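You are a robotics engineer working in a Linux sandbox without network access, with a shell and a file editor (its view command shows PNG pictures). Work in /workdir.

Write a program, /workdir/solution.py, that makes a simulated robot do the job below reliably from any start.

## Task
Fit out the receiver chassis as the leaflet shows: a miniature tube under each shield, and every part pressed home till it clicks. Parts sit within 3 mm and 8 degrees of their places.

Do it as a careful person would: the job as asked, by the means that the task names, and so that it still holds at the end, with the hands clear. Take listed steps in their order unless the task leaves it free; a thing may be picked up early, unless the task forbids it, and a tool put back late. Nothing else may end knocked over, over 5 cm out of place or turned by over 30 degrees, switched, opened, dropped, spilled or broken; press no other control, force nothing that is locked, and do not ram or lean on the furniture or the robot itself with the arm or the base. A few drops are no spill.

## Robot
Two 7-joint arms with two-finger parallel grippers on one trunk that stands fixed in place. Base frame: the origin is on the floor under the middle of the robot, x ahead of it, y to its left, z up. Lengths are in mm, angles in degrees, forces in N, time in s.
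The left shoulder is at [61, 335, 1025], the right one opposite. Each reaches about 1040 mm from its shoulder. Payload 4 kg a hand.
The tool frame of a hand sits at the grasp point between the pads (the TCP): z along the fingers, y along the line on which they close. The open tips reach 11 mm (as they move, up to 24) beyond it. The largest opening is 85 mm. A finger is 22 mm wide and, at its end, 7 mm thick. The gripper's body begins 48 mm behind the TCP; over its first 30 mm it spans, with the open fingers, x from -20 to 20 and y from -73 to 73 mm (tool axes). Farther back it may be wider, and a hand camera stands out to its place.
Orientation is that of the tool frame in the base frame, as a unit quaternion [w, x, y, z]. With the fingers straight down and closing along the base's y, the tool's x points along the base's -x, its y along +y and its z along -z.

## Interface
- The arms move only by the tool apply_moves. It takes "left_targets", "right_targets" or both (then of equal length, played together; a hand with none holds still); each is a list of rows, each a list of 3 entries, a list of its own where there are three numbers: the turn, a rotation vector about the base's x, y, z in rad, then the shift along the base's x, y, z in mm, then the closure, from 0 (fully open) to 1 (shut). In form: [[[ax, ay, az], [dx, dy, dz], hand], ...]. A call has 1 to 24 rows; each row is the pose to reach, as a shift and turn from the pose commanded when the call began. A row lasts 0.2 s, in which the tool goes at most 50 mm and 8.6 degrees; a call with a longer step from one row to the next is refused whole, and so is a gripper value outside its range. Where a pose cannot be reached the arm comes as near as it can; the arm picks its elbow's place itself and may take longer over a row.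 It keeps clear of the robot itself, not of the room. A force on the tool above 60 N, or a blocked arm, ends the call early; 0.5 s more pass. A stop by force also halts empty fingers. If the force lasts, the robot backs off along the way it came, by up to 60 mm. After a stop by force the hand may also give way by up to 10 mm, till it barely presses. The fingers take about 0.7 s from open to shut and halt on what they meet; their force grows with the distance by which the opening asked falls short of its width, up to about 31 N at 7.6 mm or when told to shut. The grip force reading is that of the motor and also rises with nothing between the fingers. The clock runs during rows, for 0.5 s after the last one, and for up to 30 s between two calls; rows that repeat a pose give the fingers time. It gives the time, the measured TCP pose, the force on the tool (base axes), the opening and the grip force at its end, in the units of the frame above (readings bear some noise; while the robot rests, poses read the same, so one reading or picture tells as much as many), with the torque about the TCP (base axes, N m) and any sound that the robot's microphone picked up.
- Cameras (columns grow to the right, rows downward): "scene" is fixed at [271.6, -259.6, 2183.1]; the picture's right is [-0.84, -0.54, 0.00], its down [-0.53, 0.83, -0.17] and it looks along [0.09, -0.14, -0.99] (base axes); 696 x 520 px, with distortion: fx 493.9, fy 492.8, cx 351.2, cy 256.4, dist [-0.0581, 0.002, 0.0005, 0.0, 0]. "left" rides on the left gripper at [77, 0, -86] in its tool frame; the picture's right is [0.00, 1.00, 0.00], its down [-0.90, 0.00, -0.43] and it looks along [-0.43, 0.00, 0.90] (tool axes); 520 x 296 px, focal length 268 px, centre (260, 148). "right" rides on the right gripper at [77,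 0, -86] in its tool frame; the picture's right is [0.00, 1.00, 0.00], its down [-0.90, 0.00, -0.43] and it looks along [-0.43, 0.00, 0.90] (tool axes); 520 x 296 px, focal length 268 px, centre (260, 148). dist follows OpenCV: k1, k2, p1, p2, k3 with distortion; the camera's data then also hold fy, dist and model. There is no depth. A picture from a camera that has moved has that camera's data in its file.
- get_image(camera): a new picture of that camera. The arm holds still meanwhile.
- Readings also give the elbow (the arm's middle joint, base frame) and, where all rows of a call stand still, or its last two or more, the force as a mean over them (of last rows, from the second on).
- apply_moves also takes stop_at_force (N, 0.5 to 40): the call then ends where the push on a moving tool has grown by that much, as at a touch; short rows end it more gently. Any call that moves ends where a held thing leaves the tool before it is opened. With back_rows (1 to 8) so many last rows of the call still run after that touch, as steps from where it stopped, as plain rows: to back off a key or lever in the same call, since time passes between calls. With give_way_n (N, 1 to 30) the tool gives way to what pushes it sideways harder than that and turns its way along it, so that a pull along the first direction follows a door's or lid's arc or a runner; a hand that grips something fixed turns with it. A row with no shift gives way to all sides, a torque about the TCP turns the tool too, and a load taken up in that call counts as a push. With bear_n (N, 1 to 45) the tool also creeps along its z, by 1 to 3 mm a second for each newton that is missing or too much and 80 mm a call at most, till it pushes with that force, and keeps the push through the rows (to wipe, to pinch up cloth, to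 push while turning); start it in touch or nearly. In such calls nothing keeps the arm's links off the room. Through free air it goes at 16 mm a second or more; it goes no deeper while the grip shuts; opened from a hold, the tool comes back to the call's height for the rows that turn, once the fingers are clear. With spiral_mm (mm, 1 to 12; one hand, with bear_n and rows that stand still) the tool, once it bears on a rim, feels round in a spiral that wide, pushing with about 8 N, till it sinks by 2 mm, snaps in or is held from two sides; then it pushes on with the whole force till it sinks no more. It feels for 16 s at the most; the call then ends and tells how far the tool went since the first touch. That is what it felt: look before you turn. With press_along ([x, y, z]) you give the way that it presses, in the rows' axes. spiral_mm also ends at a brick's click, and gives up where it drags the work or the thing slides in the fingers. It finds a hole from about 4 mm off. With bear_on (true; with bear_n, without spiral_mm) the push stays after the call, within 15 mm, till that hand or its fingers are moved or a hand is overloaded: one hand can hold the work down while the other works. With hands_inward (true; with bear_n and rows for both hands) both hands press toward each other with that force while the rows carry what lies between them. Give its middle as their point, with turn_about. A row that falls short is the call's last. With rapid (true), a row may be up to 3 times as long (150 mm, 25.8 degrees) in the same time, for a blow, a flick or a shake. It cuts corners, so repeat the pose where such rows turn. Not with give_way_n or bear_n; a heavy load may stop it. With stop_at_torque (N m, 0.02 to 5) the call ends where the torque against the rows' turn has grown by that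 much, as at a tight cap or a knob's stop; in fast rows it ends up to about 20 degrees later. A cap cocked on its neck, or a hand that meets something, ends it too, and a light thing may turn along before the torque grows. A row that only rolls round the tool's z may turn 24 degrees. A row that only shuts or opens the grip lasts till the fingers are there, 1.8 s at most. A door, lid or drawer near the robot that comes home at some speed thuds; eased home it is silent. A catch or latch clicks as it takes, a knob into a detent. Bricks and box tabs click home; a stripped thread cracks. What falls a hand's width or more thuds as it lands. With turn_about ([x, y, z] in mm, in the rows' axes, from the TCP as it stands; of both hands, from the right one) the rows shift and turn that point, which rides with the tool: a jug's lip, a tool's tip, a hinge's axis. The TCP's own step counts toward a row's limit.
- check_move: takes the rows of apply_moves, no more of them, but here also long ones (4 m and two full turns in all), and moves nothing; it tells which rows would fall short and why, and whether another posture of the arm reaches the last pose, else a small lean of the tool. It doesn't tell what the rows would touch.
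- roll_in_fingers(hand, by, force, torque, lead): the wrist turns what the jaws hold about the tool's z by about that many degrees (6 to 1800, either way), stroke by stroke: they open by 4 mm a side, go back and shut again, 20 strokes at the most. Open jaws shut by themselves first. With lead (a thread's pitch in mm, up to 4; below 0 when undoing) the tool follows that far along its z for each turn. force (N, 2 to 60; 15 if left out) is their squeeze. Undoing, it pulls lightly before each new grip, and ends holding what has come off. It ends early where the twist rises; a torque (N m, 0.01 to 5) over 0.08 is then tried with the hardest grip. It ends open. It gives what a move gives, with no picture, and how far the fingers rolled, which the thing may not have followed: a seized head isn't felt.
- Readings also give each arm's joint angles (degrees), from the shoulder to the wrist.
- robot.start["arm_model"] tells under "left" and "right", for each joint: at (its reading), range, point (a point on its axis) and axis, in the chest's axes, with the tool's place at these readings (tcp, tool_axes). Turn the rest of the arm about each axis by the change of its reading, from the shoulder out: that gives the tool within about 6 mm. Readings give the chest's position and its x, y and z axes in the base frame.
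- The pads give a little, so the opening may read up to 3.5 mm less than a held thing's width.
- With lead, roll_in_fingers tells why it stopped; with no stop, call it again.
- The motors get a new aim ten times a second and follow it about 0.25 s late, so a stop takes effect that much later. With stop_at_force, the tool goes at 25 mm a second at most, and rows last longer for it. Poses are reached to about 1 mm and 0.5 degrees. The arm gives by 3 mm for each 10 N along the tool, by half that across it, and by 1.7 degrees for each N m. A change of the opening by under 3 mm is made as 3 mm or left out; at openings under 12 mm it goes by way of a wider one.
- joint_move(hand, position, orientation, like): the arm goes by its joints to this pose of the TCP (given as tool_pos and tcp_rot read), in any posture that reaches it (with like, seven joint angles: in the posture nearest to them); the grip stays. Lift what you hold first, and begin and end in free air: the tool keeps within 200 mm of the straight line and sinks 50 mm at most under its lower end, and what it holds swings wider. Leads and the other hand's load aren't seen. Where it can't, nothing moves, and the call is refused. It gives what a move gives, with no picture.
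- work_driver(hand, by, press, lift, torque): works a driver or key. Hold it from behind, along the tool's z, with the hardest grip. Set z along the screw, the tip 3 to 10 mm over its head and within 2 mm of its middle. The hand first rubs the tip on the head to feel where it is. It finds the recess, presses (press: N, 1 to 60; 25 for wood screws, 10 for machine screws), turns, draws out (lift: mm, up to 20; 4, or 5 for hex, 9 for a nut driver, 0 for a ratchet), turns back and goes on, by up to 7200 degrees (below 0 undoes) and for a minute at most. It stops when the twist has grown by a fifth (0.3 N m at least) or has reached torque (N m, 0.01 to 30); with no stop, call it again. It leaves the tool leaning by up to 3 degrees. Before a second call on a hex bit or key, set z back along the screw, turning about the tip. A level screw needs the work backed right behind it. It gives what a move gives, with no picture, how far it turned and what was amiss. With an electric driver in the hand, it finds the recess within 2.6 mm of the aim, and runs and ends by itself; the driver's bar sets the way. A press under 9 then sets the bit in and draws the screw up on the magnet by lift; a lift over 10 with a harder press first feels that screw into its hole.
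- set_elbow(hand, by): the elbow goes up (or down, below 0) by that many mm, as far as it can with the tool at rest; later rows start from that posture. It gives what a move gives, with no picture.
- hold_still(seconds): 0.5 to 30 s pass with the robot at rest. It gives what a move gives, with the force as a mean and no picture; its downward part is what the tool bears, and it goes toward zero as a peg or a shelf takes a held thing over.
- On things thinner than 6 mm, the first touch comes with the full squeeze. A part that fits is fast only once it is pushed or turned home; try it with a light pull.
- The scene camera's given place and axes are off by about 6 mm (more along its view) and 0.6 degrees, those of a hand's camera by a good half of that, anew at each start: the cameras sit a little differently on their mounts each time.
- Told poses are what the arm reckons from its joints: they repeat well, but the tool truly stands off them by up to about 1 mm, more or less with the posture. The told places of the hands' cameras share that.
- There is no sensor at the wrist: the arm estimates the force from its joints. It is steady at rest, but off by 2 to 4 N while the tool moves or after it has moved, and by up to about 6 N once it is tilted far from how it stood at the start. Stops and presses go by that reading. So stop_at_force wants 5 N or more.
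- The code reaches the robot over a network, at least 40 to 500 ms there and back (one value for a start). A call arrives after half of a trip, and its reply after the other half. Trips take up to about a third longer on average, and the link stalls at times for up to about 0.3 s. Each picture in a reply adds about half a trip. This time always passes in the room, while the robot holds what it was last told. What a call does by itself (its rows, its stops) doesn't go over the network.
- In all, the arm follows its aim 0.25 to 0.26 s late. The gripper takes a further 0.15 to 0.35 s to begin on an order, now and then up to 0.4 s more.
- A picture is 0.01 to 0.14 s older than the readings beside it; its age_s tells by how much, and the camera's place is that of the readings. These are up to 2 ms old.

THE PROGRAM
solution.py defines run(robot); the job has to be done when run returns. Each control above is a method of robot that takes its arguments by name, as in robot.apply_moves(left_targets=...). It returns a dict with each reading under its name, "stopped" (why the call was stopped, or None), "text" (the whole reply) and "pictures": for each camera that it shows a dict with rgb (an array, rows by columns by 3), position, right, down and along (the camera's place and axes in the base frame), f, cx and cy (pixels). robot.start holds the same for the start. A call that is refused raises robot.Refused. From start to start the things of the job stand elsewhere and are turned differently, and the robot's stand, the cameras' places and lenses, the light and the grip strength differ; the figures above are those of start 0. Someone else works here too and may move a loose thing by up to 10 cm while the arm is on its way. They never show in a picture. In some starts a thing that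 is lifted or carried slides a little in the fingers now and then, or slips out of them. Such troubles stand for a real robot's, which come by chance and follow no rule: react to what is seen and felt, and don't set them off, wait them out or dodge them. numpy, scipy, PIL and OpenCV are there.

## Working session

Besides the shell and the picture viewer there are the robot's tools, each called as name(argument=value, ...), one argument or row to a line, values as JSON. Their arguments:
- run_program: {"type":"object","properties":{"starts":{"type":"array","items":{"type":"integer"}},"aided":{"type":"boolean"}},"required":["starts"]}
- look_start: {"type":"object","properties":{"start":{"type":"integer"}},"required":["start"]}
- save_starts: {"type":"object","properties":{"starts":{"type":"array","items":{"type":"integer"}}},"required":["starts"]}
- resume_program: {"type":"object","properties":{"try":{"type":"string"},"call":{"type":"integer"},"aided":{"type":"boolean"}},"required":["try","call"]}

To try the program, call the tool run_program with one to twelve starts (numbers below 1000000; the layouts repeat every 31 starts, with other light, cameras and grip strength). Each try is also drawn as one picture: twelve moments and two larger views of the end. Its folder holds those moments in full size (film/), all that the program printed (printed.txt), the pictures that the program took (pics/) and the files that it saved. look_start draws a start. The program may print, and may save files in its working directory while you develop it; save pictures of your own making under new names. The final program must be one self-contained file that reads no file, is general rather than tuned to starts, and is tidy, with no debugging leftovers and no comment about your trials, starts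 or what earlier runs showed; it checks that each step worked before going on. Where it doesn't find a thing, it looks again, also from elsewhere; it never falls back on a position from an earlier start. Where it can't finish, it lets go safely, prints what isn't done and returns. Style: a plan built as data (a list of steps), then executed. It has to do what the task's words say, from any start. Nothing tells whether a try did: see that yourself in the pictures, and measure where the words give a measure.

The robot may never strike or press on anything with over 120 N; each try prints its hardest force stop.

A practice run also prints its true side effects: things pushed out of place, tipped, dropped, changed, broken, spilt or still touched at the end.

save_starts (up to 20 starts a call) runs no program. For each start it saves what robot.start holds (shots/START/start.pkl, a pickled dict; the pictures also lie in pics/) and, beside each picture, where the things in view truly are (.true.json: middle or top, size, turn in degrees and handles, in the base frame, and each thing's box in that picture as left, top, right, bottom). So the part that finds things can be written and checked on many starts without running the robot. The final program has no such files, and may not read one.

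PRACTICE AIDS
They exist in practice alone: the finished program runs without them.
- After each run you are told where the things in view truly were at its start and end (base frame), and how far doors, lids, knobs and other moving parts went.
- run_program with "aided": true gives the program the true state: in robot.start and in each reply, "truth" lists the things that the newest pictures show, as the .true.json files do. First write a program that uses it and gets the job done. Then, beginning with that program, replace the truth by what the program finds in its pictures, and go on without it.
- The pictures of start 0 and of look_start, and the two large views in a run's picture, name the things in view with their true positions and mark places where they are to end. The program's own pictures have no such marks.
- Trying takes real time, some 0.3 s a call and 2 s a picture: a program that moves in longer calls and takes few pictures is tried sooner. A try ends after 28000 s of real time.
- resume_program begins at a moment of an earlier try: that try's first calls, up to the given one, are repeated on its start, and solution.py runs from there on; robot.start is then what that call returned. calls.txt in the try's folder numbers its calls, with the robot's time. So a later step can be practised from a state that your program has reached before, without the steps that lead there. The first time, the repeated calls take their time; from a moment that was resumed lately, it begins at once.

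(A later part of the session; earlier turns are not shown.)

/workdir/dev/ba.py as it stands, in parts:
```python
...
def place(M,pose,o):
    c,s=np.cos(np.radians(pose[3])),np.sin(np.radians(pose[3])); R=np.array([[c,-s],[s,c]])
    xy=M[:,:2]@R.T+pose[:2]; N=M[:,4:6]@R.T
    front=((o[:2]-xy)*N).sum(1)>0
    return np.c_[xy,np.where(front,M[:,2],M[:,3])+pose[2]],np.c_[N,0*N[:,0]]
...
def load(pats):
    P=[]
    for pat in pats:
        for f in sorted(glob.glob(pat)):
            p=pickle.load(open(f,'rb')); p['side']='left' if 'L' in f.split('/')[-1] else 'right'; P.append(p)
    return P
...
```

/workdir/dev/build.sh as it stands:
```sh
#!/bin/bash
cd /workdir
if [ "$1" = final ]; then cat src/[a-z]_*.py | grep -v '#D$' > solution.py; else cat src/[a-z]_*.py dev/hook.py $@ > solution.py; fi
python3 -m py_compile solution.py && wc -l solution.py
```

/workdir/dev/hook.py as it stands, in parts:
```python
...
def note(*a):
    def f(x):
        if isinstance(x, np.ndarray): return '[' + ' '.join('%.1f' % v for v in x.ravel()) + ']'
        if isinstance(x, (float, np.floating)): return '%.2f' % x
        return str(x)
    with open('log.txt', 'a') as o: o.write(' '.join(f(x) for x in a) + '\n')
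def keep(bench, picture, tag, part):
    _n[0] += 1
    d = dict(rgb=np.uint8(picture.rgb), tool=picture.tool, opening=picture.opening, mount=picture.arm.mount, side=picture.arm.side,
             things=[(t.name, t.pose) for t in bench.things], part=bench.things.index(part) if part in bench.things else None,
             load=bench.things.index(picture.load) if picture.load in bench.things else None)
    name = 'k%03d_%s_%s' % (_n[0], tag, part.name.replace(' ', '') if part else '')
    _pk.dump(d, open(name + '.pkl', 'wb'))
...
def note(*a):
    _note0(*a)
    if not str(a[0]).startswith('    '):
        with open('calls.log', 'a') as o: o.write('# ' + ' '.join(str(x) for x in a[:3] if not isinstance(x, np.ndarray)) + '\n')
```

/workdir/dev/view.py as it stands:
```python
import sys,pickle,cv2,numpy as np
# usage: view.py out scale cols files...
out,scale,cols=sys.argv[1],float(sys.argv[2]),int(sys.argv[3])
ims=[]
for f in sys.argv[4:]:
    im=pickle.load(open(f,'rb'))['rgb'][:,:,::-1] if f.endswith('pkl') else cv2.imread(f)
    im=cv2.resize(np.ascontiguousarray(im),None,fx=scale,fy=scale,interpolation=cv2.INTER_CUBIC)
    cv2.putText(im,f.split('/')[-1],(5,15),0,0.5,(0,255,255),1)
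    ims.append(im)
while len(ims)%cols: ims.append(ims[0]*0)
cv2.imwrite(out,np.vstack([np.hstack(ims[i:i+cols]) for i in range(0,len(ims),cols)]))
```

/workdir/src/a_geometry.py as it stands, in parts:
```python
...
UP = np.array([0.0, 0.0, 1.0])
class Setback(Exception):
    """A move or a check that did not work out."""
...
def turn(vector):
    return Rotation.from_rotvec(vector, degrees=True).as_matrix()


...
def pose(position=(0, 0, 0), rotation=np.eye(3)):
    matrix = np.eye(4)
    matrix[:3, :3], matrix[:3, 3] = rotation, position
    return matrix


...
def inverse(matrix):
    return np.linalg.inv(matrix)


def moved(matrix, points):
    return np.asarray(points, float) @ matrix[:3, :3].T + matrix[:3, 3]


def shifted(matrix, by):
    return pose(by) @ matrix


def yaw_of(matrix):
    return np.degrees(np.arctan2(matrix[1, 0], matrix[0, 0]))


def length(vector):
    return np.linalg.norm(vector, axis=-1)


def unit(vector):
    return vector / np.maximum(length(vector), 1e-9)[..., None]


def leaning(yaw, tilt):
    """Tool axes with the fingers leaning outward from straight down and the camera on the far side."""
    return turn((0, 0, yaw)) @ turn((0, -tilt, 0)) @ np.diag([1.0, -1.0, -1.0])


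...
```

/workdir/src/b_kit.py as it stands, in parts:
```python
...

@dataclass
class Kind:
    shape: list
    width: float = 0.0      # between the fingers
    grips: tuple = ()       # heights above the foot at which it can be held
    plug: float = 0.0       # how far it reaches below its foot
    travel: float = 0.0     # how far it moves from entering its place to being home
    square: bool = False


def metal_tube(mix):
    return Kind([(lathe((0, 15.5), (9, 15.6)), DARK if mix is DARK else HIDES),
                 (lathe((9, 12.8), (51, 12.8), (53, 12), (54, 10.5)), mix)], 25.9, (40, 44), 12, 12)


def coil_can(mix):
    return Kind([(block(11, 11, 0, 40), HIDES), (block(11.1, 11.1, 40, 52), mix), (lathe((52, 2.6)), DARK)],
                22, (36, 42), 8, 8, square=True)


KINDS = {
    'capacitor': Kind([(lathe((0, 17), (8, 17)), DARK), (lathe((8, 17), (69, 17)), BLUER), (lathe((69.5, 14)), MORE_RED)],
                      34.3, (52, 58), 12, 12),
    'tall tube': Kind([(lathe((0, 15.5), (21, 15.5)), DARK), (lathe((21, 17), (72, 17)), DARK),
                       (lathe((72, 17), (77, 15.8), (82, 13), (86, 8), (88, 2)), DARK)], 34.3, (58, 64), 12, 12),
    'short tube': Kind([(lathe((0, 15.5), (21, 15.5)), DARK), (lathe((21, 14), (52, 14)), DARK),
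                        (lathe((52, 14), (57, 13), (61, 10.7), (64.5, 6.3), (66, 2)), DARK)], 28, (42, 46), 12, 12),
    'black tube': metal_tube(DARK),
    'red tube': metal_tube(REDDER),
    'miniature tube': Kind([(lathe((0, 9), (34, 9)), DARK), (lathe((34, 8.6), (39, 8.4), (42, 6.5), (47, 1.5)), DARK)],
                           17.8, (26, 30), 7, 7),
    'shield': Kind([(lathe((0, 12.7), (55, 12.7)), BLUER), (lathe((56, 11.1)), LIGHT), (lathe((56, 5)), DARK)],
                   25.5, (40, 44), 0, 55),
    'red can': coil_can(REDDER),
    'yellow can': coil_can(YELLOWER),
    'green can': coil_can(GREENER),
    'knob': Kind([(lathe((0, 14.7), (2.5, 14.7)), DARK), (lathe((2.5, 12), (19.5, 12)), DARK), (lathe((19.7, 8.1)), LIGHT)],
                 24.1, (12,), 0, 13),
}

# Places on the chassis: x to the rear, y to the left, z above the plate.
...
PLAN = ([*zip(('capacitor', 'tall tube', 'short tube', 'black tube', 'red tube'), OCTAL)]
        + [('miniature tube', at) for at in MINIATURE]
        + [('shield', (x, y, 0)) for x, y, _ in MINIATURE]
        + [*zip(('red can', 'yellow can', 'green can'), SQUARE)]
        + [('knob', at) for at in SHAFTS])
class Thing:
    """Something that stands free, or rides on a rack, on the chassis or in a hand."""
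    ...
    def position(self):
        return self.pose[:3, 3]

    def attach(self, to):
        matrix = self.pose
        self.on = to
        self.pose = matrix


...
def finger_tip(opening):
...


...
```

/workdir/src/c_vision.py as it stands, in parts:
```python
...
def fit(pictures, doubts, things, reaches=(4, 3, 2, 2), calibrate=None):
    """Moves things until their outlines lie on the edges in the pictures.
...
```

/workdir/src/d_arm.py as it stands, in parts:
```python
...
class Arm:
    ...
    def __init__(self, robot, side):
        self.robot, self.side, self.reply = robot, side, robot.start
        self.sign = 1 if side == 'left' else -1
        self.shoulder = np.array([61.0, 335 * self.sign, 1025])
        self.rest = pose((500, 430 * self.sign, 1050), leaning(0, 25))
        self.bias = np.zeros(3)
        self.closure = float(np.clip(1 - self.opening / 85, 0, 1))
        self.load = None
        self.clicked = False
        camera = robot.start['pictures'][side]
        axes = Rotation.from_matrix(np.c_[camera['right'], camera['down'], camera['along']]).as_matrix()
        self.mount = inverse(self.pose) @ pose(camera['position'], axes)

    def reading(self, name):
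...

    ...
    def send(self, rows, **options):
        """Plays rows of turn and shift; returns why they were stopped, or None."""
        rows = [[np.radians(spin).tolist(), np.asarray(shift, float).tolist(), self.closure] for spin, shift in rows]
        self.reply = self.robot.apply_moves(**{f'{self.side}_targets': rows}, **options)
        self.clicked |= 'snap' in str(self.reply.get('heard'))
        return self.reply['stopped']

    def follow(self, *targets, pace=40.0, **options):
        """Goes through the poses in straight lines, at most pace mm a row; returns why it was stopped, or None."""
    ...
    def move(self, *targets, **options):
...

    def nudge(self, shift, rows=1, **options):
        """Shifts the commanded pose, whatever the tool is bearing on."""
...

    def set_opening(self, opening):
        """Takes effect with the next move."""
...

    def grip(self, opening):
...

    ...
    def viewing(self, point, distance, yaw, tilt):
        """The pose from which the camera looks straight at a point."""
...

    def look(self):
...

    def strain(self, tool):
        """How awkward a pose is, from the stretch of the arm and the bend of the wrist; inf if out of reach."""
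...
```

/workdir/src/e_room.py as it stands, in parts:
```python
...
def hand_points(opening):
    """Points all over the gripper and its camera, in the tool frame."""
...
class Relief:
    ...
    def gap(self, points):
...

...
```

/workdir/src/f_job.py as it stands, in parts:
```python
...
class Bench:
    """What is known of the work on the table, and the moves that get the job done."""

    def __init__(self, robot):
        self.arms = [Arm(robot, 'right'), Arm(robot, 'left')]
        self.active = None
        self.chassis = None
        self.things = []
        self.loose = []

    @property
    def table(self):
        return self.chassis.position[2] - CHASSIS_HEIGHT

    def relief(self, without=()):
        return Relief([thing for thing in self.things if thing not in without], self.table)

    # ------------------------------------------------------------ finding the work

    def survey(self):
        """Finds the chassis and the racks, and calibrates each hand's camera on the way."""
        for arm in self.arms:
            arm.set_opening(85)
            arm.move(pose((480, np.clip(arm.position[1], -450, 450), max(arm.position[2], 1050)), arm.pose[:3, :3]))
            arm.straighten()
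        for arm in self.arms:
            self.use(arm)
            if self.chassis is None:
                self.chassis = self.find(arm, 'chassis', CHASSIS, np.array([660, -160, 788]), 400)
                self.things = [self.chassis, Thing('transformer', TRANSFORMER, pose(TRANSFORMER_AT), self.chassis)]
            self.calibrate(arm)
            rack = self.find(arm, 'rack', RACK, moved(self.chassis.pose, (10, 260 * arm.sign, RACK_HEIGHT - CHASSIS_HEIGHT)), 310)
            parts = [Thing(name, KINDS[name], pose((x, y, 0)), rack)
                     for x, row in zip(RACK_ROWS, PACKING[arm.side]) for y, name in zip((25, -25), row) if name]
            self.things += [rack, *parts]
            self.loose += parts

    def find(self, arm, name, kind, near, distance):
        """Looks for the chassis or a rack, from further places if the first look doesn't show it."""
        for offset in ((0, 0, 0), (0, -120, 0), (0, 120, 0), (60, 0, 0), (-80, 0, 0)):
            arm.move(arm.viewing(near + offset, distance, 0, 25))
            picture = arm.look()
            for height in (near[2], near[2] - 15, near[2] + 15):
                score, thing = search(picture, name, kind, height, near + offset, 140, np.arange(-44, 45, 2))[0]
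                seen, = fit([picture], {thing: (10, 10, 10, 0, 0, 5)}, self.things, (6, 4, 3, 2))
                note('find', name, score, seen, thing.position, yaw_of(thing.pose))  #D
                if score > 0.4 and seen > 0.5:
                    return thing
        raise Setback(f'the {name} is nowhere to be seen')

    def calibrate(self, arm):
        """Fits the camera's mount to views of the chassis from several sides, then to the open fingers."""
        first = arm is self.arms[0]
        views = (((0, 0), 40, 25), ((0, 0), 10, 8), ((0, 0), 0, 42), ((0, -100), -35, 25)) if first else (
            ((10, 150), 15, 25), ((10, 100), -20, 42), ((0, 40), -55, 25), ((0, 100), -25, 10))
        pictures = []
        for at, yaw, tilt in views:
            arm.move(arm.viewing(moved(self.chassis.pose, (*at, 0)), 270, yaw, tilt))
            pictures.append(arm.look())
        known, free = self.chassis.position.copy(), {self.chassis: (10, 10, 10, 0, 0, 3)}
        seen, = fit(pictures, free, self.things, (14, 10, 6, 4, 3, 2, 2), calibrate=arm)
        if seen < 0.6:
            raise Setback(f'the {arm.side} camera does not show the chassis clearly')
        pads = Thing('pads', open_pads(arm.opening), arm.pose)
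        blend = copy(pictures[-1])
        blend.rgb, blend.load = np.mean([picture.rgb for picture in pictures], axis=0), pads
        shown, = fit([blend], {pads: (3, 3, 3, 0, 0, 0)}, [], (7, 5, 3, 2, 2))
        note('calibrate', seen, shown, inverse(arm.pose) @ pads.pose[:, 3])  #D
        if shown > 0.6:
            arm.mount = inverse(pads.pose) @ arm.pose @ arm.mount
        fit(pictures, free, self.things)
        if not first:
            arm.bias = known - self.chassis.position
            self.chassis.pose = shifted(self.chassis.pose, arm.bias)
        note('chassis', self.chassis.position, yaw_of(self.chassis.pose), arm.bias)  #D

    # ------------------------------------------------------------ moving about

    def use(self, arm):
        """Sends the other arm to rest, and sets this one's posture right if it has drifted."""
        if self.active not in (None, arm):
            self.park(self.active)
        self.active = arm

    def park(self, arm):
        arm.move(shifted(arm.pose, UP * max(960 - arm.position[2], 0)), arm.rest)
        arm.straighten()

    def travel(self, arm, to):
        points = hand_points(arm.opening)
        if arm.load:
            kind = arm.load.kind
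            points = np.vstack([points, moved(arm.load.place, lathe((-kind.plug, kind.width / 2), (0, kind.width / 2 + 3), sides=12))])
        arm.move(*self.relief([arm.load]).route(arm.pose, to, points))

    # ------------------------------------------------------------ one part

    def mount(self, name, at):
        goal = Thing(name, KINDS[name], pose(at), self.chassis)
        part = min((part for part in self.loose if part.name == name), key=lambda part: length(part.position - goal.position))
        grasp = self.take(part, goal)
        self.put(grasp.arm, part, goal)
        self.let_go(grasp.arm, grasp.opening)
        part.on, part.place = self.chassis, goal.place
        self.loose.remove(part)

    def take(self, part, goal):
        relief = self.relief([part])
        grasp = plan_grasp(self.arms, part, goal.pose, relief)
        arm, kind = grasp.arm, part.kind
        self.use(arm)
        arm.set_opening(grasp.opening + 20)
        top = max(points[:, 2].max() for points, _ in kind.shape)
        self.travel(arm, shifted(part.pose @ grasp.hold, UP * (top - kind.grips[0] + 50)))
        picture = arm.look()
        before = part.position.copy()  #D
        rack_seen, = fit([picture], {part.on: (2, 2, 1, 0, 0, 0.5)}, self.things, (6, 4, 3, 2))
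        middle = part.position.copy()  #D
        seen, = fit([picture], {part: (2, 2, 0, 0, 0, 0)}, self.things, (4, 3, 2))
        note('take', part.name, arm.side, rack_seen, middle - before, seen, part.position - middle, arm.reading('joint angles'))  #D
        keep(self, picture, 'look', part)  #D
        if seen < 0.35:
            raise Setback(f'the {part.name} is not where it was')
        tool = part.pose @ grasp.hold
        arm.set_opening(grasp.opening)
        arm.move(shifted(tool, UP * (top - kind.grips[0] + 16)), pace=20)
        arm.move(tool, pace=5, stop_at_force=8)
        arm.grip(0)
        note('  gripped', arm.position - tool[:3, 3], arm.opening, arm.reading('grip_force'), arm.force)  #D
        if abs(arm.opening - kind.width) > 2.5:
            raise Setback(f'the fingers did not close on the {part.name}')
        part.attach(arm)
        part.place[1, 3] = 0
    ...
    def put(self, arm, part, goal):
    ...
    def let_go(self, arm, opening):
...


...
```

```bash
cd /workdir && cat > dev/slides.py <<'EOF'
import sys,re
import numpy as np
def v(s): return np.array([float(x) for x in s.split()])
NAME={'capacitor':'capacitor','tall tube':'tall','short tube':'short','black tube':'black','red tube':'red metal','miniature tube':'miniature','shield':'shield','red can':'red coil','yellow can':'yellow','green can':'green','knob':'knob'}
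for d in sys.argv[1:]:
    segs=[];
    for l in open(d+'/calls.log'):
        if l.startswith('# take'): segs.append([l[7:].rsplit(' ',1)[0],[]]); ph='take'
        elif l.startswith('#'): ph=l[1:].split()[0]
        elif l.startswith('      T') and segs:
            m=re.match(r'\s*T (.*) c=\[(.*)\] tilt=(\S*) yaw=(\S*) rel=\[(.*)\]',l)
            if np.linalg.norm(v(m.group(5)))<70: segs[-1][1].append((ph,m.group(1),v(m.group(2)),float(m.group(3)),m.group(4),v(m.group(5))))
    print('==',d)
    for n,ts in segs:
        ts=[t for t in ts if NAME[n].split()[0] in t[1]]
        pre=[t for t in ts if t[0] in('gripped','hover')]
        if len(pre)<2: continue
        dd=pre[-1][5]-pre[0][5]
        if np.linalg.norm(dd)>2 or pre[-1][3]>1: print('  slide',n,dd.round(1),'tilt',pre[-1][3],'first',pre[0][5],[t[5][2] for t in pre])
        if n=='shield': print('  shield yaw',' '.join('%s:%s'%(t[0][:2],t[4]) for t in ts), ts[-1][2])
EOF
python3 dev/slides.py runs/012_start*; python3 dev/view.py v/a.png 1.6 2 runs/012_start54/k003* runs/012_start54/k004* runs/012_start44/k037* runs/012_start44/k038*
```

```text
== runs/012_start44
  shield yaw gr:-100.0 gr:-90.0 ho:-90.0 ho:-90.0 ai:-91.0 [656. -33. 817.]
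  shield yaw gr:-101.0 gr:-91.0 ho:-91.0 ho:-91.0 ai:-91.0 in:-91.0 [ 656. -121.  816.]
  shield yaw gr:-84.0 gr:-90.0 ho:-91.0 ho:-90.0 ai:-90.0 in:-93.0 [ 656. -209.  818.]
  shield yaw gr:-84.0 gr:-90.0 ho:-90.0 ho:-90.0 ai:-90.0 in:-90.0 [ 656. -297.  817.]
  slide yellow can [-2.6  0.7  4.9] tilt 2.0 first [-6.7 -1.  28.3] [np.float64(28.3), np.float64(33.3), np.float64(33.5), np.float64(33.2)]
== runs/012_start45
  shield yaw gr:-92.0 gr:-90.0 ho:-90.0 ho:-90.0 ai:-90.0 [656. -33. 817.]
  shield yaw gr:-93.0 gr:-91.0 ho:-91.0 ho:-91.0 ai:-91.0 in:-91.0 [ 655. -122.  817.]
  shield yaw gr:-96.0 gr:-90.0 ho:-90.0 ho:-90.0 ai:-90.0 [ 656. -209.  817.]
  shield yaw gr:-96.0 gr:-90.0 ho:-90.0 ho:-90.0 ai:-90.0 [ 656. -297.  817.]
== runs/012_start46
  shield yaw gr:-91.0 gr:-90.0 ho:-90.0 ho:-90.0 ai:-90.0 in:-90.0 [656. -34. 817.]
  shield yaw gr:-91.0 gr:-90.0 ho:-90.0 ho:-90.0 ai:-90.0 in:-90.0 [ 655. -121.  817.]
  shield yaw gr:-84.0 gr:-90.0 ho:-90.0 ho:-90.0 ai:-90.0 in:-90.0 [ 656. -209.  817.]
  shield yaw gr:-84.0 gr:-90.0 ho:-90.0 ho:-90.0 ai:-90.0 in:-90.0 [ 655. -297.  817.]
== runs/012_start47
  shield yaw gr:-86.0 gr:-90.0 ho:-91.0 ho:-91.0 ai:-91.0 [656. -34. 817.]
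  shield yaw ta:-86.0 gr:-86.0 gr:-92.0 ho:-91.0 ho:-91.0 ai:-91.0 in:-91.0 [ 656. -121.  816.]
  shield yaw gr:-93.0 gr:-88.0 ho:-90.0 ho:-90.0 ai:-90.0 in:-90.0 [ 656. -209.  816.]
  shield yaw gr:-93.0 gr:-90.0 ho:-90.0 ho:-90.0 ai:-90.0 in:-90.0 [ 656. -297.  816.]
== runs/012_start48
  shield yaw gr:-83.0 gr:-90.0 ho:-90.0 ho:-90.0 ai:-90.0 in:-90.0 [655. -33. 817.]
  shield yaw gr:-83.0 gr:-90.0 ho:-90.0 ho:-90.0 ai:-90.0 [ 656. -121.  817.]
  shield yaw gr:-90.0 gr:-90.0 ho:-90.0 ho:-90.0 ai:-90.0 [ 656. -209.  817.]
  shield yaw gr:-90.0 gr:-90.0 ho:-90.0 ho:-90.0 ai:-90.0 in:-91.0 [ 656. -297.  817.]
== runs/012_start49
  shield yaw ta:-94.0 gr:-94.0 gr:-90.0 ho:-90.0 ho:-90.0 ai:-90.0 [656. -33. 817.]
  shield yaw gr:-93.0 gr:-89.0 ho:-89.0 ho:-89.0 ai:-89.0 [ 656. -122.  817.]
  shield yaw gr:-75.0 gr:-90.0 ho:-90.0 ho:-90.0 ai:-90.0 [ 656. -209.  817.]
  shield yaw gr:-75.0 gr:-90.0 ho:-90.0 ho:-90.0 ai:-90.0 in:-90.0 [ 656. -297.  816.]
== runs/012_start50
  shield yaw gr:-83.0 gr:-90.0 ho:-90.0 ho:-90.0 ai:-90.0 in:-91.0 ho:-94.0 [656. -33. 817.]
  shield yaw gr:-84.0 gr:-91.0 ho:-91.0 ho:-91.0 ai:-91.0 in:-91.0 [ 656. -121.  816.]
  shield yaw gr:-92.0 gr:-90.0 ho:-90.0 ho:-90.0 ai:-90.0 [ 656. -209.  817.]
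  shield yaw gr:-92.0 gr:-90.0 ho:-90.0 ho:-90.0 ai:-91.0 in:-108.0 [ 656. -297.  816.]
== runs/012_start51
  shield yaw gr:-96.0 gr:-90.0 ho:-90.0 ho:-90.0 ai:-90.0 [656. -33. 817.]
  shield yaw ta:-96.0 gr:-96.0 gr:-91.0 ho:-91.0 ho:-90.0 ai:-90.0 in:-90.0 [ 656. -121.  816.]
  shield yaw ta:-102.0 gr:-102.0 gr:-89.0 ho:-90.0 ho:-90.0 ai:-90.0 in:-90.0 in:-90.0 in:-90.0 [ 656. -209.  816.]
  shield yaw gr:-102.0 gr:-90.0 ho:-90.0 ho:-90.0 ai:-90.0 [ 656. -297.  817.]
== runs/012_start52
  shield yaw gr:-94.0 gr:-99.0 ho:-99.0 ho:-99.0 ai:-100.0 in:-100.0 [656. -33. 816.]
  shield yaw gr:-93.0 gr:-90.0 ho:-90.0 ho:-90.0 ai:-90.0 [ 656. -121.  817.]
  shield yaw gr:-83.0 gr:-90.0 ho:-90.0 ho:-90.0 ai:-90.0 in:-90.0 [ 656. -209.  816.]
  shield yaw gr:-83.0 gr:-108.0 ho:-109.0 ho:-108.0 ai:-108.0 in:-108.0 [ 656. -297.  816.]
  slide yellow can [-0.7  0.2 -0.5] tilt 2.0 first [-8.1 -1.  32.8] [np.float64(32.8), np.float64(31.7), np.float64(32.6), np.float64(32.3)]
== runs/012_start53
  shield yaw gr:-99.0 gr:-91.0 ho:-91.0 ho:-91.0 ai:-91.0 [656. -33. 817.]
  shield yaw gr:-99.0 gr:-90.0 ho:-90.0 ho:-90.0 ai:-91.0 in:-91.0 [ 656. -121.  816.]
  shield yaw gr:-80.0 gr:-90.0 ho:-90.0 ho:-90.0 ai:-90.0 in:-90.0 [ 655. -210.  817.]
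  shield yaw gr:-80.0 gr:-90.0 ho:-90.0 ho:-90.0 ai:-90.0 in:-90.0 [ 656. -297.  816.]
== runs/012_start54
  shield yaw gr:-86.0 gr:-91.0 ho:-91.0 ho:-90.0 ai:-92.0 in:-93.0 [656. -33. 816.]
  shield yaw gr:-86.0 gr:-90.0 ho:-90.0 ho:-90.0 ai:-90.0 in:-90.0 [ 656. -122.  817.]
  shield yaw gr:-90.0 gr:-90.0 ho:-90.0 ho:-90.0 ai:-90.0 in:-99.0 [ 656. -210.  818.]
  shield yaw gr:-90.0 gr:-90.0 ho:-90.0 ho:-90.0 ai:-90.0 in:-91.0 [ 656. -298.  817.]
== runs/012_start55
  slide capacitor [-0.6  0.7  2.2] tilt 0.0 first [-5.9 -0.1 38.6] [np.float64(38.6), np.float64(41.0), np.float64(41.1), np.float64(40.8)]
  shield yaw gr:-88.0 gr:-90.0 ho:-90.0 ho:-90.0 ai:-90.0 [656. -33. 817.]
  shield yaw gr:-89.0 gr:-90.0 ho:-90.0 ho:-90.0 ai:-90.0 in:-90.0 [ 656. -121.  816.]
  shield yaw gr:-103.0 gr:-90.0 ho:-90.0 ho:-90.0 ai:-90.0 [ 656. -209.  817.]
  shield yaw gr:-103.0 gr:-90.0 ho:-90.0 ho:-90.0 ai:-90.0 [ 656. -297.  817.]
  slide red can [-0.8  0.4  2.1] tilt 1.0 first [-0.7 -0.2 28.6] [np.float64(28.6), np.float64(30.5), np.float64(30.5), np.float64(30.7)]
```

View /workdir/v/a.png

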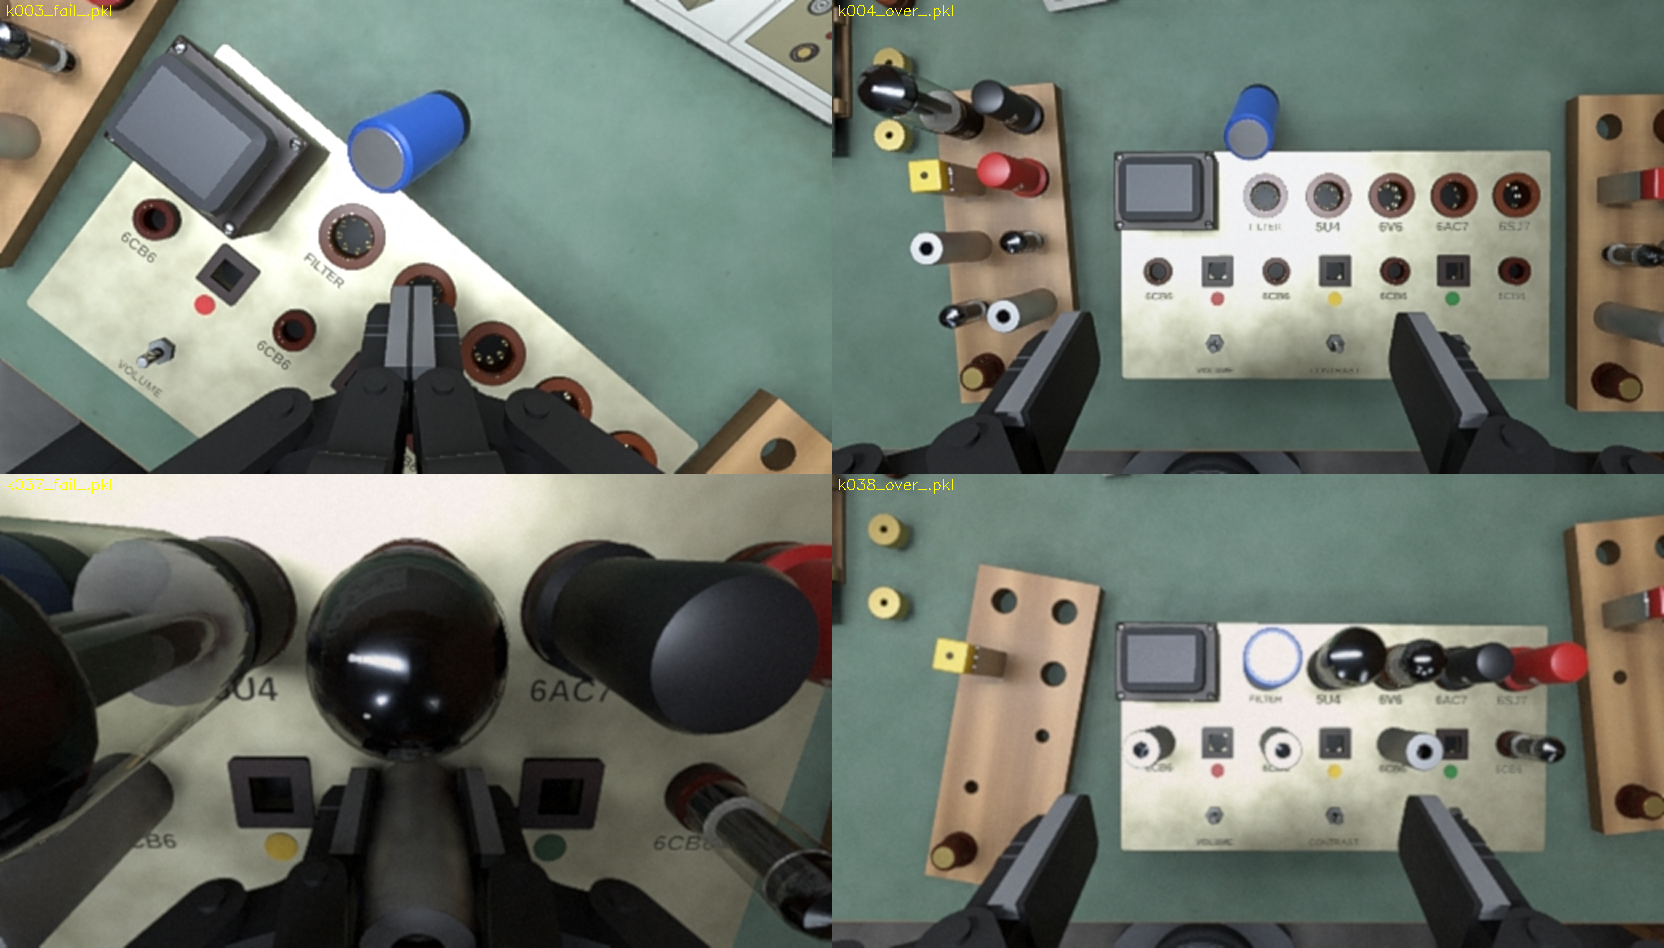

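```bash
cd /workdir && grep -n "40[0-9]\.[0-9]" runs/012_start50/calls.txt | cut -c1-160 | head; sed -n 326,334p runs/012_start50/calls.log | cut -c1-150; cat > solution.py <<'EOF'
import numpy as np
from scipy.spatial.transform import Rotation as R
def run(robot):
    r=robot.start
    def mv(d,n=1,g=1,**o):
        nonlocal r
        r=robot.apply_moves(left_targets=[[[0,0,0],(np.array(d,float)*k/n).tolist(),g] for k in range(1,n+1)],**o)
        print(r['left_tool_pos'],r['left_wrist_force'],r['left_opening'],r['heard'] if 'heard' in r else None,str(r['stopped'])[:40])
    mv((0,0,15),1,0.6); mv((0,0,0))
    z=R.from_quat(np.roll(r['left_tcp_rot'],-1)).as_matrix()[:,2]; print(z)
    tip=np.array(r['left_tool_pos'])+24*z
    mv(np.array([653.5,-33,855])-tip,2)
    mv((0,0,-15),6,stop_at_force=6)
    for k in range(7): mv((0,0,-3))
    mv((0,0,50),5)
EOF
```

```text
236:236 400.9 s apply_moves
237:237 402.7 s apply_moves
238:238 404.2 s apply_moves
239:239 406.8 s apply_moves
240:240 407.1 s get_image
241:241 408.6 s apply_moves
#   home
l t=402.7 n=1 {} p=[649.8 -32.6 845.9] op=32.8 gf=0.0 F=[ 1.3 -0.7  0.2] None None
      T tube shield c=[656. -33. 817.] tilt=0 yaw=-94.0 rel=[-1.5  0.4 29.5]
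l t=404.2 n=3 {} p=[649.4 -32.6 880.6] op=32.8 gf=0.1 F=[ 2.5  0.  -0.4] None None
l t=406.8 n=7 {} p=[707.  131.5 877. ] op=52.8 gf=0.1 F=[ 2.4 -0.1  0.4] None None
# take shield left
l t=408.6 n=2 {} p=[707.6 130.1 840.2] op=32.8 gf=0.0 F=[3.  0.3 0.5] None None
l t=410.9 n=7 {'stop_at_force': 8} p=[707.8 130.8 809.1] op=32.8 gf=0.1 F=[ 1.6  1.  -0.7] None None
l t=412.5 n=1 {} p=[707.8 130.8 809.5] op=24.4 gf=29.6 F=[ 1.6  1.  -0.6] None None
```

resume_program(
  try="012_start50",
  call=238,
  aided=true,
)

```text
start 50: the program ran to its end; ended at 420 s after 12 calls; force stops 0; side effects: none; picture: runs/013_start50/film.png
truly, at the start (base frame, mm): filter capacitor middle [766.0, -381.0, 784.0], turned -92.0 degrees; tall glass tube middle [817.0, 142.0, 793.0], turned -83.0 degrees; short glass tube middle [765.0, -431.0, 782.0], turned -92.0 degrees; black metal tube middle [823.0, 92.0, 776.0], turned -83.0 degrees; red metal tube middle [772.0, 86.0, 776.0], turned -83.0 degrees; miniature tube middle [662.0, 123.0, 775.0], turned -83.0 degrees; tube shield middle [668.0, 73.0, 783.0], turned -83.0 degrees; miniature tube middle [720.0, 80.0, 775.0], turned -83.0 degrees; tube shield middle [714.0, 129.0, 783.0], turned -83.0 degrees; miniature tube middle [609.0, -425.0, 775.0], turned -92.0 degrees; tube shield middle [611.0, -375.0, 783.0], turned -92.0 degrees; miniature tube middle [663.0, -377.0, 775.0], turned -92.0 degrees; tube shield middle [661.0, -427.0, 783.0], turned -92.0 degrees; red coil can middle [715.0, -379.0, 777.0], turned -92.0 degrees; yellow coil can middle [766.0, 135.0, 777.0], turned -83.0 degrees; green coil can middle [713.0, -429.0, 777.0], turned -92.0 degrees
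truly, at the end (base frame, mm): filter capacitor middle [712.0, -113.0, 821.0], turned -91.0 degrees; tall glass tube middle [712.0, -160.0, 830.0], turned -90.0 degrees; short glass tube middle [712.0, -207.0, 819.0], turned -90.0 degrees; black metal tube middle [712.0, -253.0, 813.0], turned -90.0 degrees; red metal tube middle [712.0, -299.0, 813.0], turned -90.0 degrees; miniature tube middle [656.0, -121.0, 815.0], turned -90.0 degrees; tube shield middle [656.0, -33.0, 816.0], turned -93.0 degrees; miniature tube middle [656.0, -33.0, 815.0], turned -90.0 degrees; tube shield middle [714.0, 129.0, 783.0], turned -83.0 degrees; miniature tube middle [656.0, -297.0, 815.0], turned -90.0 degrees; tube shield middle [611.0, -375.0, 783.0], turned -92.0 degrees; miniature tube middle [656.0, -209.0, 815.0], turned -90.0 degrees; tube shield middle [661.0, -427.0, 783.0], turned -92.0 degrees; red coil can middle [714.0, -379.0, 777.0], turned -92.0 degrees; yellow coil can middle [766.0, 135.0, 777.0], turned -83.0 degrees; green coil can middle [713.0, -429.0, 777.0], turned -92.0 degrees
[651.7, -31.9, 894.5] [2.8, -0.9, -0.4] 32.8 None None
[651.7, -32.0, 894.6] [2.8, -1.0, -0.1] 0.0 None None
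[ 0.25764586  0.00259724 -0.96623592]
[647.6, -32.9, 878.7] [2.6, -0.4, -0.1] 0.0 None None
[647.5, -32.9, 870.5] [2.1, -0.2, -1.0] 0.0 None stopped in row 6 (left hand): the force 
[647.7, -33.2, 870.4] [1.8, 0.0, 1.6] 0.0 None None
[647.9, -33.4, 870.2] [1.2, 0.2, 4.6] 0.0 None None
[648.3, -34.4, 870.0] [0.2, 0.5, 8.2] 0.0 None None
[648.2, -35.0, 869.7] [-0.5, -0.2, 11.5] 0.0 None None
[647.6, -34.7, 868.7] [-1.6, 1.2, 15.0] 0.0 snap None
[647.6, -34.7, 868.7] [-3.2, 2.0, 18.4] 0.0 None None
[647.6, -34.8, 868.6] [-4.7, 3.0, 22.0] 0.0 None None
[647.0, -33.2, 899.0] [1.6, 0.5, 0.2] 0.0 None None
```

```bash
cd /workdir && cat > dev/e8.py <<'EOF'
def run(robot):
    bench = Bench(robot)
    bench.survey()
    sel = int(abs(robot.start['left_tool_pos'][0]*10)) % 2
    plan = [[PLAN[1], PLAN[4], PLAN[8], PLAN[14], PLAN[18]], [PLAN[0], PLAN[3], PLAN[6], PLAN[15], PLAN[16]]][sel]
    for name, at in plan:
        goal = Thing(name, KINDS[name], pose(at), bench.chassis)
        part = min((p for p in bench.loose if p.name == name), key=lambda p: length(p.position - goal.position))
        kind = part.kind
        try:
            grasp = bench.take(part, goal); arm = grasp.arm
            y0 = yaw_of(goal.pose @ grasp.hold)
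            s = -1 if y0 > 5 else 1
            for off in ((90, 0) if kind.square else (70, 45, 30, 20, 12, 6, 0)):
                goal.place = pose(at, turn((0, 0, s * off)))
                try:
                    bench.put(arm, part, goal); ok = True
                except Setback as e: ok = False; note('no', e)
                print(name, off, ok, (part.position - goal.position).round(1))
                if ok: break
                arm.move(shifted(arm.pose, UP * (kind.travel + 8)), pace=5)
            bench.let_go(arm, grasp.opening); part.on, part.place = bench.chassis, goal.place; bench.loose.remove(part)
        except Setback as e:
            print('fail', name, e)
            if bench.active.load: bench.let_go(bench.active, 45)
    bench.park(bench.active)
EOF
dev/build.sh dev/e8.py; python3 - <<'EOF'
import pickle,glob
for f in sorted(glob.glob('/workdir/shots/*/start.pkl'))[:12]:
    d=pickle.load(open(f,'rb')); print(f,int(abs(d['left_tool_pos'][0]*10))%2)
EOF
```

```text
862 solution.py
/workdir/shots/0/start.pkl 0
/workdir/shots/1/start.pkl 1
/workdir/shots/10/start.pkl 1
/workdir/shots/11/start.pkl 0
/workdir/shots/12/start.pkl 1
/workdir/shots/13/start.pkl 1
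/workdir/shots/14/start.pkl 0
/workdir/shots/15/start.pkl 0
/workdir/shots/16/start.pkl 1
/workdir/shots/17/start.pkl 0
/workdir/shots/18/start.pkl 1
/workdir/shots/19/start.pkl 1
```

run_program(
  starts=[0,1],
  aided=true,
)

```text
start 0: the program ran to its end; ended at 221 s after 139 calls; force stops 0; side effects: none; picture: runs/014_start0/film.png
truly, at the start (base frame, mm): filter capacitor middle [782.0, -393.0, 784.0], turned -92.0 degrees; tall glass tube middle [802.0, 130.0, 793.0], turned -93.0 degrees; short glass tube middle [780.0, -443.0, 782.0], turned -92.0 degrees; black metal tube middle [799.0, 80.0, 776.0], turned -93.0 degrees; red metal tube middle [747.0, 83.0, 776.0], turned -93.0 degrees; miniature tube middle [646.0, 138.0, 775.0], turned -93.0 degrees; tube shield middle [643.0, 88.0, 783.0], turned -93.0 degrees; miniature tube middle [695.0, 85.0, 775.0], turned -93.0 degrees; tube shield middle [698.0, 135.0, 783.0], turned -93.0 degrees; miniature tube middle [624.0, -436.0, 775.0], turned -92.0 degrees; tube shield middle [626.0, -386.0, 783.0], turned -92.0 degrees; miniature tube middle [678.0, -388.0, 775.0], turned -92.0 degrees; tube shield middle [676.0, -438.0, 783.0], turned -92.0 degrees; red coil can middle [730.0, -391.0, 777.0], turned -92.0 degrees; yellow coil can middle [750.0, 132.0, 777.0], turned -93.0 degrees; green coil can middle [728.0, -441.0, 777.0], turned -92.0 degrees
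truly, at the end (base frame, mm): filter capacitor middle [782.0, -393.0, 784.0], turned -92.0 degrees; tall glass tube middle [712.0, -160.0, 830.0], turned -60.0 degrees; short glass tube middle [780.0, -443.0, 782.0], turned -92.0 degrees; black metal tube middle [799.0, 80.0, 776.0], turned -93.0 degrees; red metal tube middle [712.0, -299.0, 813.0], turned -160.0 degrees; miniature tube middle [646.0, 138.0, 775.0], turned -93.0 degrees; tube shield middle [643.0, 88.0, 783.0], turned -93.0 degrees; miniature tube middle [695.0, 86.0, 775.0], turned -93.0 degrees; tube shield middle [698.0, 136.0, 783.0], turned -93.0 degrees; miniature tube middle [624.0, -436.0, 775.0], turned -92.0 degrees; tube shield middle [626.0, -386.0, 783.0], turned -92.0 degrees; miniature tube middle [656.0, -297.0, 815.0], turned -20.0 degrees; tube shield middle [676.0, -438.0, 783.0], turned -92.0 degrees; red coil can middle [730.0, -391.0, 777.0], turned -92.0 degrees; yellow coil can middle [656.0, -165.0, 813.0], turned -89.0 degrees; green coil can middle [728.0, -441.0, 777.0], turned -92.0 degrees
tall tube 70 False [19.  61.9 89.8]
tall tube 45 False [ 17.6  63.4 109.3]
tall tube 30 True [ 0.9  0.1 -0.5]
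red tube 70 True [ 0.6 -0.2  0.4]
miniature tube 70 True [ 0.1 -0.1  0.8]
yellow can 90 False [ 42.9 136.8  87.9]
yellow can 0 True [0.9 0.2 0.7]
knob 70 True [ 0.1 -0.1  1.7]

start 1: the program ran to its end; ended at 179 s after 129 calls; force stops 0; side effects: none; picture: runs/014_start1/film.png
truly, at the start (base frame, mm): filter capacitor middle [785.0, -427.0, 784.0], turned -94.0 degrees; tall glass tube middle [785.0, 93.0, 793.0], turned -102.0 degrees; short glass tube middle [781.0, -477.0, 782.0], turned -94.0 degrees; black metal tube middle [774.0, 44.0, 776.0], turned -102.0 degrees; red metal tube middle [723.0, 55.0, 776.0], turned -102.0 degrees; miniature tube middle [632.0, 126.0, 775.0], turned -102.0 degrees; tube shield middle [621.0, 78.0, 783.0], turned -102.0 degrees; miniature tube middle [672.0, 66.0, 775.0], turned -102.0 degrees; tube shield middle [683.0, 115.0, 783.0], turned -102.0 degrees; miniature tube middle [626.0, -465.0, 775.0], turned -94.0 degrees; tube shield middle [629.0, -415.0, 783.0], turned -94.0 degrees; miniature tube middle [681.0, -419.0, 775.0], turned -94.0 degrees; tube shield middle [678.0, -469.0, 783.0], turned -94.0 degrees; red coil can middle [733.0, -423.0, 777.0], turned -94.0 degrees; yellow coil can middle [734.0, 104.0, 777.0], turned -102.0 degrees; green coil can middle [729.0, -473.0, 777.0], turned -94.0 degrees
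truly, at the end (base frame, mm): filter capacitor middle [712.0, -114.0, 821.0], turned -19.0 degrees; tall glass tube middle [785.0, 93.0, 793.0], turned -102.0 degrees; short glass tube middle [781.0, -477.0, 782.0], turned -94.0 degrees; black metal tube middle [712.0, -253.0, 813.0], turned -160.0 degrees; red metal tube middle [723.0, 55.0, 776.0], turned -102.0 degrees; miniature tube middle [632.0, 126.0, 775.0], turned -102.0 degrees; tube shield middle [621.0, 78.0, 783.0], turned -102.0 degrees; miniature tube middle [656.0, -121.0, 815.0], turned -160.0 degrees; tube shield middle [683.0, 115.0, 783.0], turned -102.0 degrees; miniature tube middle [626.0, -465.0, 775.0], turned -94.0 degrees; tube shield middle [629.0, -415.0, 783.0], turned -94.0 degrees; miniature tube middle [681.0, -419.0, 775.0], turned -94.0 degrees; tube shield middle [678.0, -469.0, 783.0], turned -94.0 degrees; red coil can middle [733.0, -423.0, 777.0], turned -94.0 degrees; yellow coil can middle [734.0, 104.0, 777.0], turned -102.0 degrees; green coil can middle [656.0, -253.0, 813.0], turned 0.0 degrees
capacitor 70 True [-0.6 -0.1  0.9]
black tube 70 True [ 0.5 -0.6  0.8]
miniature tube 70 True [ 0.3 -0.1  0.6]
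green can 90 True [0.1 0.7 0.4]
knob 70 True [0.4 0.4 0.8]
```

```bash
cd /workdir && python3 - <<'EOF'
import re
def sub(f,a,b,n=1):
    s=open(f).read(); assert a in s,(f,a); open(f,'w').write(s.replace(a,b,n))
sub('src/b_kit.py',"    square: bool = False\n","    flats: float = 10.0     # the angle between two ways of taking it\n    first_flat: float = 0.0\n")
sub('src/b_kit.py',"22, (36, 42), 8, 8, square=True)","22, (36, 42), 8, 8, flats=90)")
sub('src/b_kit.py',"25.5, (40, 44), 0, 55),","25, (40, 44), 0, 55, flats=36, first_flat=18),")
sub('src/b_kit.py',"\n\ndef metal_tube","""
    @property
    def top(self):
        return max(points[:, 2].max() for points, _ in self.shape)


def metal_tube""")
sub('src/d_arm.py',"        self.clicked = False\n","        self.clicks = 0\n")
sub('src/d_arm.py',"        self.clicked |= 'snap' in str(self.reply.get('heard'))\n","        heard = str(self.reply.get('heard'))\n        self.clicks += heard.count('snap') - heard.count('pop')\n")
s=open('src/e_room.py').read()
s=s[:s.index('@dataclass\nclass Grasp')]+'''@dataclass
class Grasp:
    arm: Arm
    hold: np.ndarray        # the tool's pose in the frame of the part
    opening: float          # of the fingers, on their way to the part and away from it
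    cost: float


def best_grasp(arms, holds, places, opening, relief):
    """The arm and the hold with the most room and the easiest reach at all these places of a part."""
    points, grasps = hand_points(opening), []
    for hold, cost in holds:
        tools = [place @ hold for place in places]
        strains = [sum(arm.strain(tool) + arm.strain(shifted(tool, UP * 90)) for tool in tools) / 2 for arm in arms]
        if min(strains) < np.inf:
            gaps = [relief.gap(moved(tool, points)) for tool in tools]
            cost += sum(max(6 - gap, 0) ** 2 / 2 for gap in gaps)
            grasps += [Grasp(arm, hold, opening, cost + strain) for arm, strain in zip(arms, strains)
                       if min(gaps) >= 0 and strain < np.inf]
    if not grasps:
        raise Setback('there is no room for the hand')
    return min(grasps, key=lambda grasp: grasp.cost)


def upright_holds(kind):
    """Ways to take a standing part, each with its cost."""
    for yaw in kind.first_flat + kind.flats * np.arange(-6, 7):
        if abs(yaw) <= 60:
            for tilt in range(5, 46, 5):
                for height in kind.grips:
                    rotation = leaning(yaw, tilt)
                    yield (pose(UP * height - rotation[:, 2] * (18 if height < 20 else 15), rotation),
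                           (tilt / 25) ** 2 + (yaw / 50) ** 2)


def pressing_holds(kind):
    """Ways to set the shut fingertips on top of a standing part, each with its cost."""
    for yaw in range(-60, 61, 15):
        for tilt in range(0, 31, 5):
            rotation = leaning(yaw, tilt)
            yield pose(UP * kind.top - rotation @ (-min(tilt, 6), 0, finger_tip(0)), rotation), (tilt / 12) ** 2 + (yaw / 50) ** 2
'''
open('src/e_room.py','w').write(s)
s=open('src/f_job.py').read()
s=s[:s.index("    def mount(self, name, at):")]+'''    @property
    def clicks(self):
        return sum(arm.clicks for arm in self.arms)

    def mount(self, name, at):
        goal = Thing(name, KINDS[name], pose(at), self.chassis)
        part = min((part for part in self.loose if part.name == name), key=lambda part: length(part.position - goal.position))
        due = self.clicks + 1
        grasp = self.take(part, goal)
        self.put(grasp.arm, part, goal, due)
        self.let_go(grasp.arm, grasp.opening)
        part.on, part.place = self.chassis, goal.place
        self.loose.remove(part)
        if self.clicks < due:
            self.press_on_top(part, due)
        if self.clicks < due:
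            raise Setback(f'the {part.name} did not click')

    def take(self, part, goal):
        kind = part.kind
        grasp = best_grasp(self.arms, upright_holds(kind), (part.pose, goal.pose), kind.width + 7, self.relief([part]))
        arm = grasp.arm
        self.use(arm)
        arm.set_opening(grasp.opening + 20)
        self.travel(arm, shifted(part.pose @ grasp.hold, UP * (kind.top - kind.grips[0] + 50)))
        picture = arm.look()
        before = part.position.copy()  #D
        rack_seen, = fit([picture], {part.on: (2, 2, 1, 0, 0, 0.5)}, self.things, (6, 4, 3, 2))
        middle = part.position.copy()  #D
        seen, = fit([picture], {part: (2, 2, 0, 0, 0, 0)}, self.things, (4, 3, 2))
        note('take', part.name, arm.side, rack_seen, middle - before, seen, part.position - middle, arm.reading('joint angles'))  #D
        keep(self, picture, 'look', part)  #D
        if seen < 0.35:
            raise Setback(f'the {part.name} is not where it was')
        tool = part.pose @ grasp.hold
        arm.set_opening(grasp.opening)
        arm.move(shifted(tool, UP * (kind.top - kind.grips[0] + 16)), pace=20)
        arm.move(tool, pace=5, stop_at_force=8)
        arm.grip(0)
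        note('  gripped', arm.position - tool[:3, 3], arm.opening, arm.reading('grip_force'), arm.force)  #D
        if abs(arm.opening - kind.width) > 2.5:
            raise Setback(f'the fingers did not close on the {part.name}')
        part.attach(arm)
        part.place[1, 3] = 0
        arm.load = part
        arm.move(shifted(arm.pose, UP * (kind.plug + 6)), pace=6)
        return grasp

    def put(self, arm, part, goal, due):
        kind = part.kind

        def above(height):
            return shifted(goal.pose @ inverse(part.place), UP * height)

        def height():
            return part.position[2] - goal.position[2]

        self.travel(arm, above(kind.travel + 20))
        picture = arm.look()
        before = goal.position.copy()  #D
        seen, = fit([picture], {self.chassis: (2, 2, 2, 0, 0, 0.3)}, self.things, (6, 4, 3, 2))
        note('  hover', seen, goal.position - before, arm.opening, arm.reading('joint angles'))  #D
        keep(self, picture, 'hover', part)  #D
        if seen < 0.5:
            raise Setback('the chassis is not where it was')
        arm.move(above(kind.travel + 11), pace=5)
        free = arm.force
        stopped = arm.follow(above(kind.travel + 3), pace=3, stop_at_force=6)
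        note('  aimed', part.position - goal.position, free)  #D
        if not stopped:
            stopped = arm.follow(above(-1), pace=2 if kind.travel < 20 else 4, stop_at_force=6)
        note('  in', bool(stopped), part.position - goal.position, arm.force - free, self.clicks >= due)  #D
        self.press(arm, free, due, height() + 3)
        note('  home', part.position - goal.position, arm.force - free, self.clicks >= due)  #D
        if self.clicks < due and height() > 4:
            raise Setback(f'the {part.name} does not go in')

    def press(self, arm, free, due, depth):
        """Pushes down, by depth at most, until it clicks; then eases off. The arm tends to spring outward under load."""
        start, pushed, trim = arm.position, np.zeros(3), np.zeros(3)
        outward = unit((start - arm.shoulder) * (1, 1, 0))
        for _ in range(16):
            load, gone = arm.force - free, arm.position - start
            if self.clicks >= due or load[2] > 26 or -gone[2] > depth:
                break
            trim += (0.1 * load - 0.4 * gone) * (1, 1, 0)
            aim = trim + UP * (pushed[2] - 3) - 0.33 * outward * (gone[2] - pushed[2] + 2)
            stopped, pushed = arm.nudge(aim - pushed), aim
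            note('    press', arm.position - start, arm.force - free, trim[:2], self.clicks >= due, arm.opening)  #D
            if stopped:
                return
        arm.nudge(arm.position - start - pushed + UP / 2, rows=3)

    def let_go(self, arm, opening):
        arm.load.attach(None)
        arm.load = None
        arm.grip(opening)
        arm.move(shifted(arm.pose, UP * 35), pace=12)

    def press_on_top(self, part, due):
        """Presses a part that stands in its place home with the shut fingertips."""
        grasp = best_grasp([self.active], pressing_holds(part.kind), [part.pose], 0, self.relief([part]))
        arm, tool = grasp.arm, part.pose @ grasp.hold
        self.travel(arm, shifted(tool, UP * 35))
        arm.grip(0)
        arm.move(shifted(tool, UP * 14), pace=8)
        free = arm.force
        stopped = arm.follow(shifted(tool, -2 * UP), pace=3, stop_at_force=6)
        note('  top', bool(stopped), arm.position - tool[:3, 3], arm.force - free)  #D
        self.press(arm, free, due, arm.position[2] - tool[2, 3] + 4)
        note('  topped', arm.position - tool[:3, 3], self.clicks >= due)  #D
        arm.move(shifted(arm.pose, UP * 25), pace=12)


'''+s[s.index("def run(robot):"):]
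open('src/f_job.py','w').write(s)
EOF
cat > dev/e7.py <<'EOF'
def run(robot):
    bench = Bench(robot); done = 0
    bench.survey()
    for name, at in PLAN:
        try:
            bench.mount(name, at); done += 1
        except Setback as setback:
            print('Not done:', name, str(setback)[:70], robot.hold_still(seconds=0.5)['time']); note('FAIL', setback)
            arm = bench.active
            keep(bench, arm.look(), 'fail', None)
            part = arm.load
            try:
                if part:
                    part.attach(None); arm.load = None; bench.loose.remove(part); bench.things.remove(part)
                    arm.grip(part.kind.width + 8)
                arm.move(shifted(arm.pose, UP * max(960 - arm.position[2], 1)))
                arm.set_opening(85)
                for y in (-100, -300) if arm.side == 'right' else (50, -100):
                    arm.move(arm.viewing(np.array([680, y, 780]), 330, 0, 25)); keep(bench, arm.look(), 'over', None)
            except Setback as s: note('FAIL2', s)
    bench.park(bench.active); print('done', done)
EOF
dev/build.sh dev/e7.py
```

```text
898 solution.py
```

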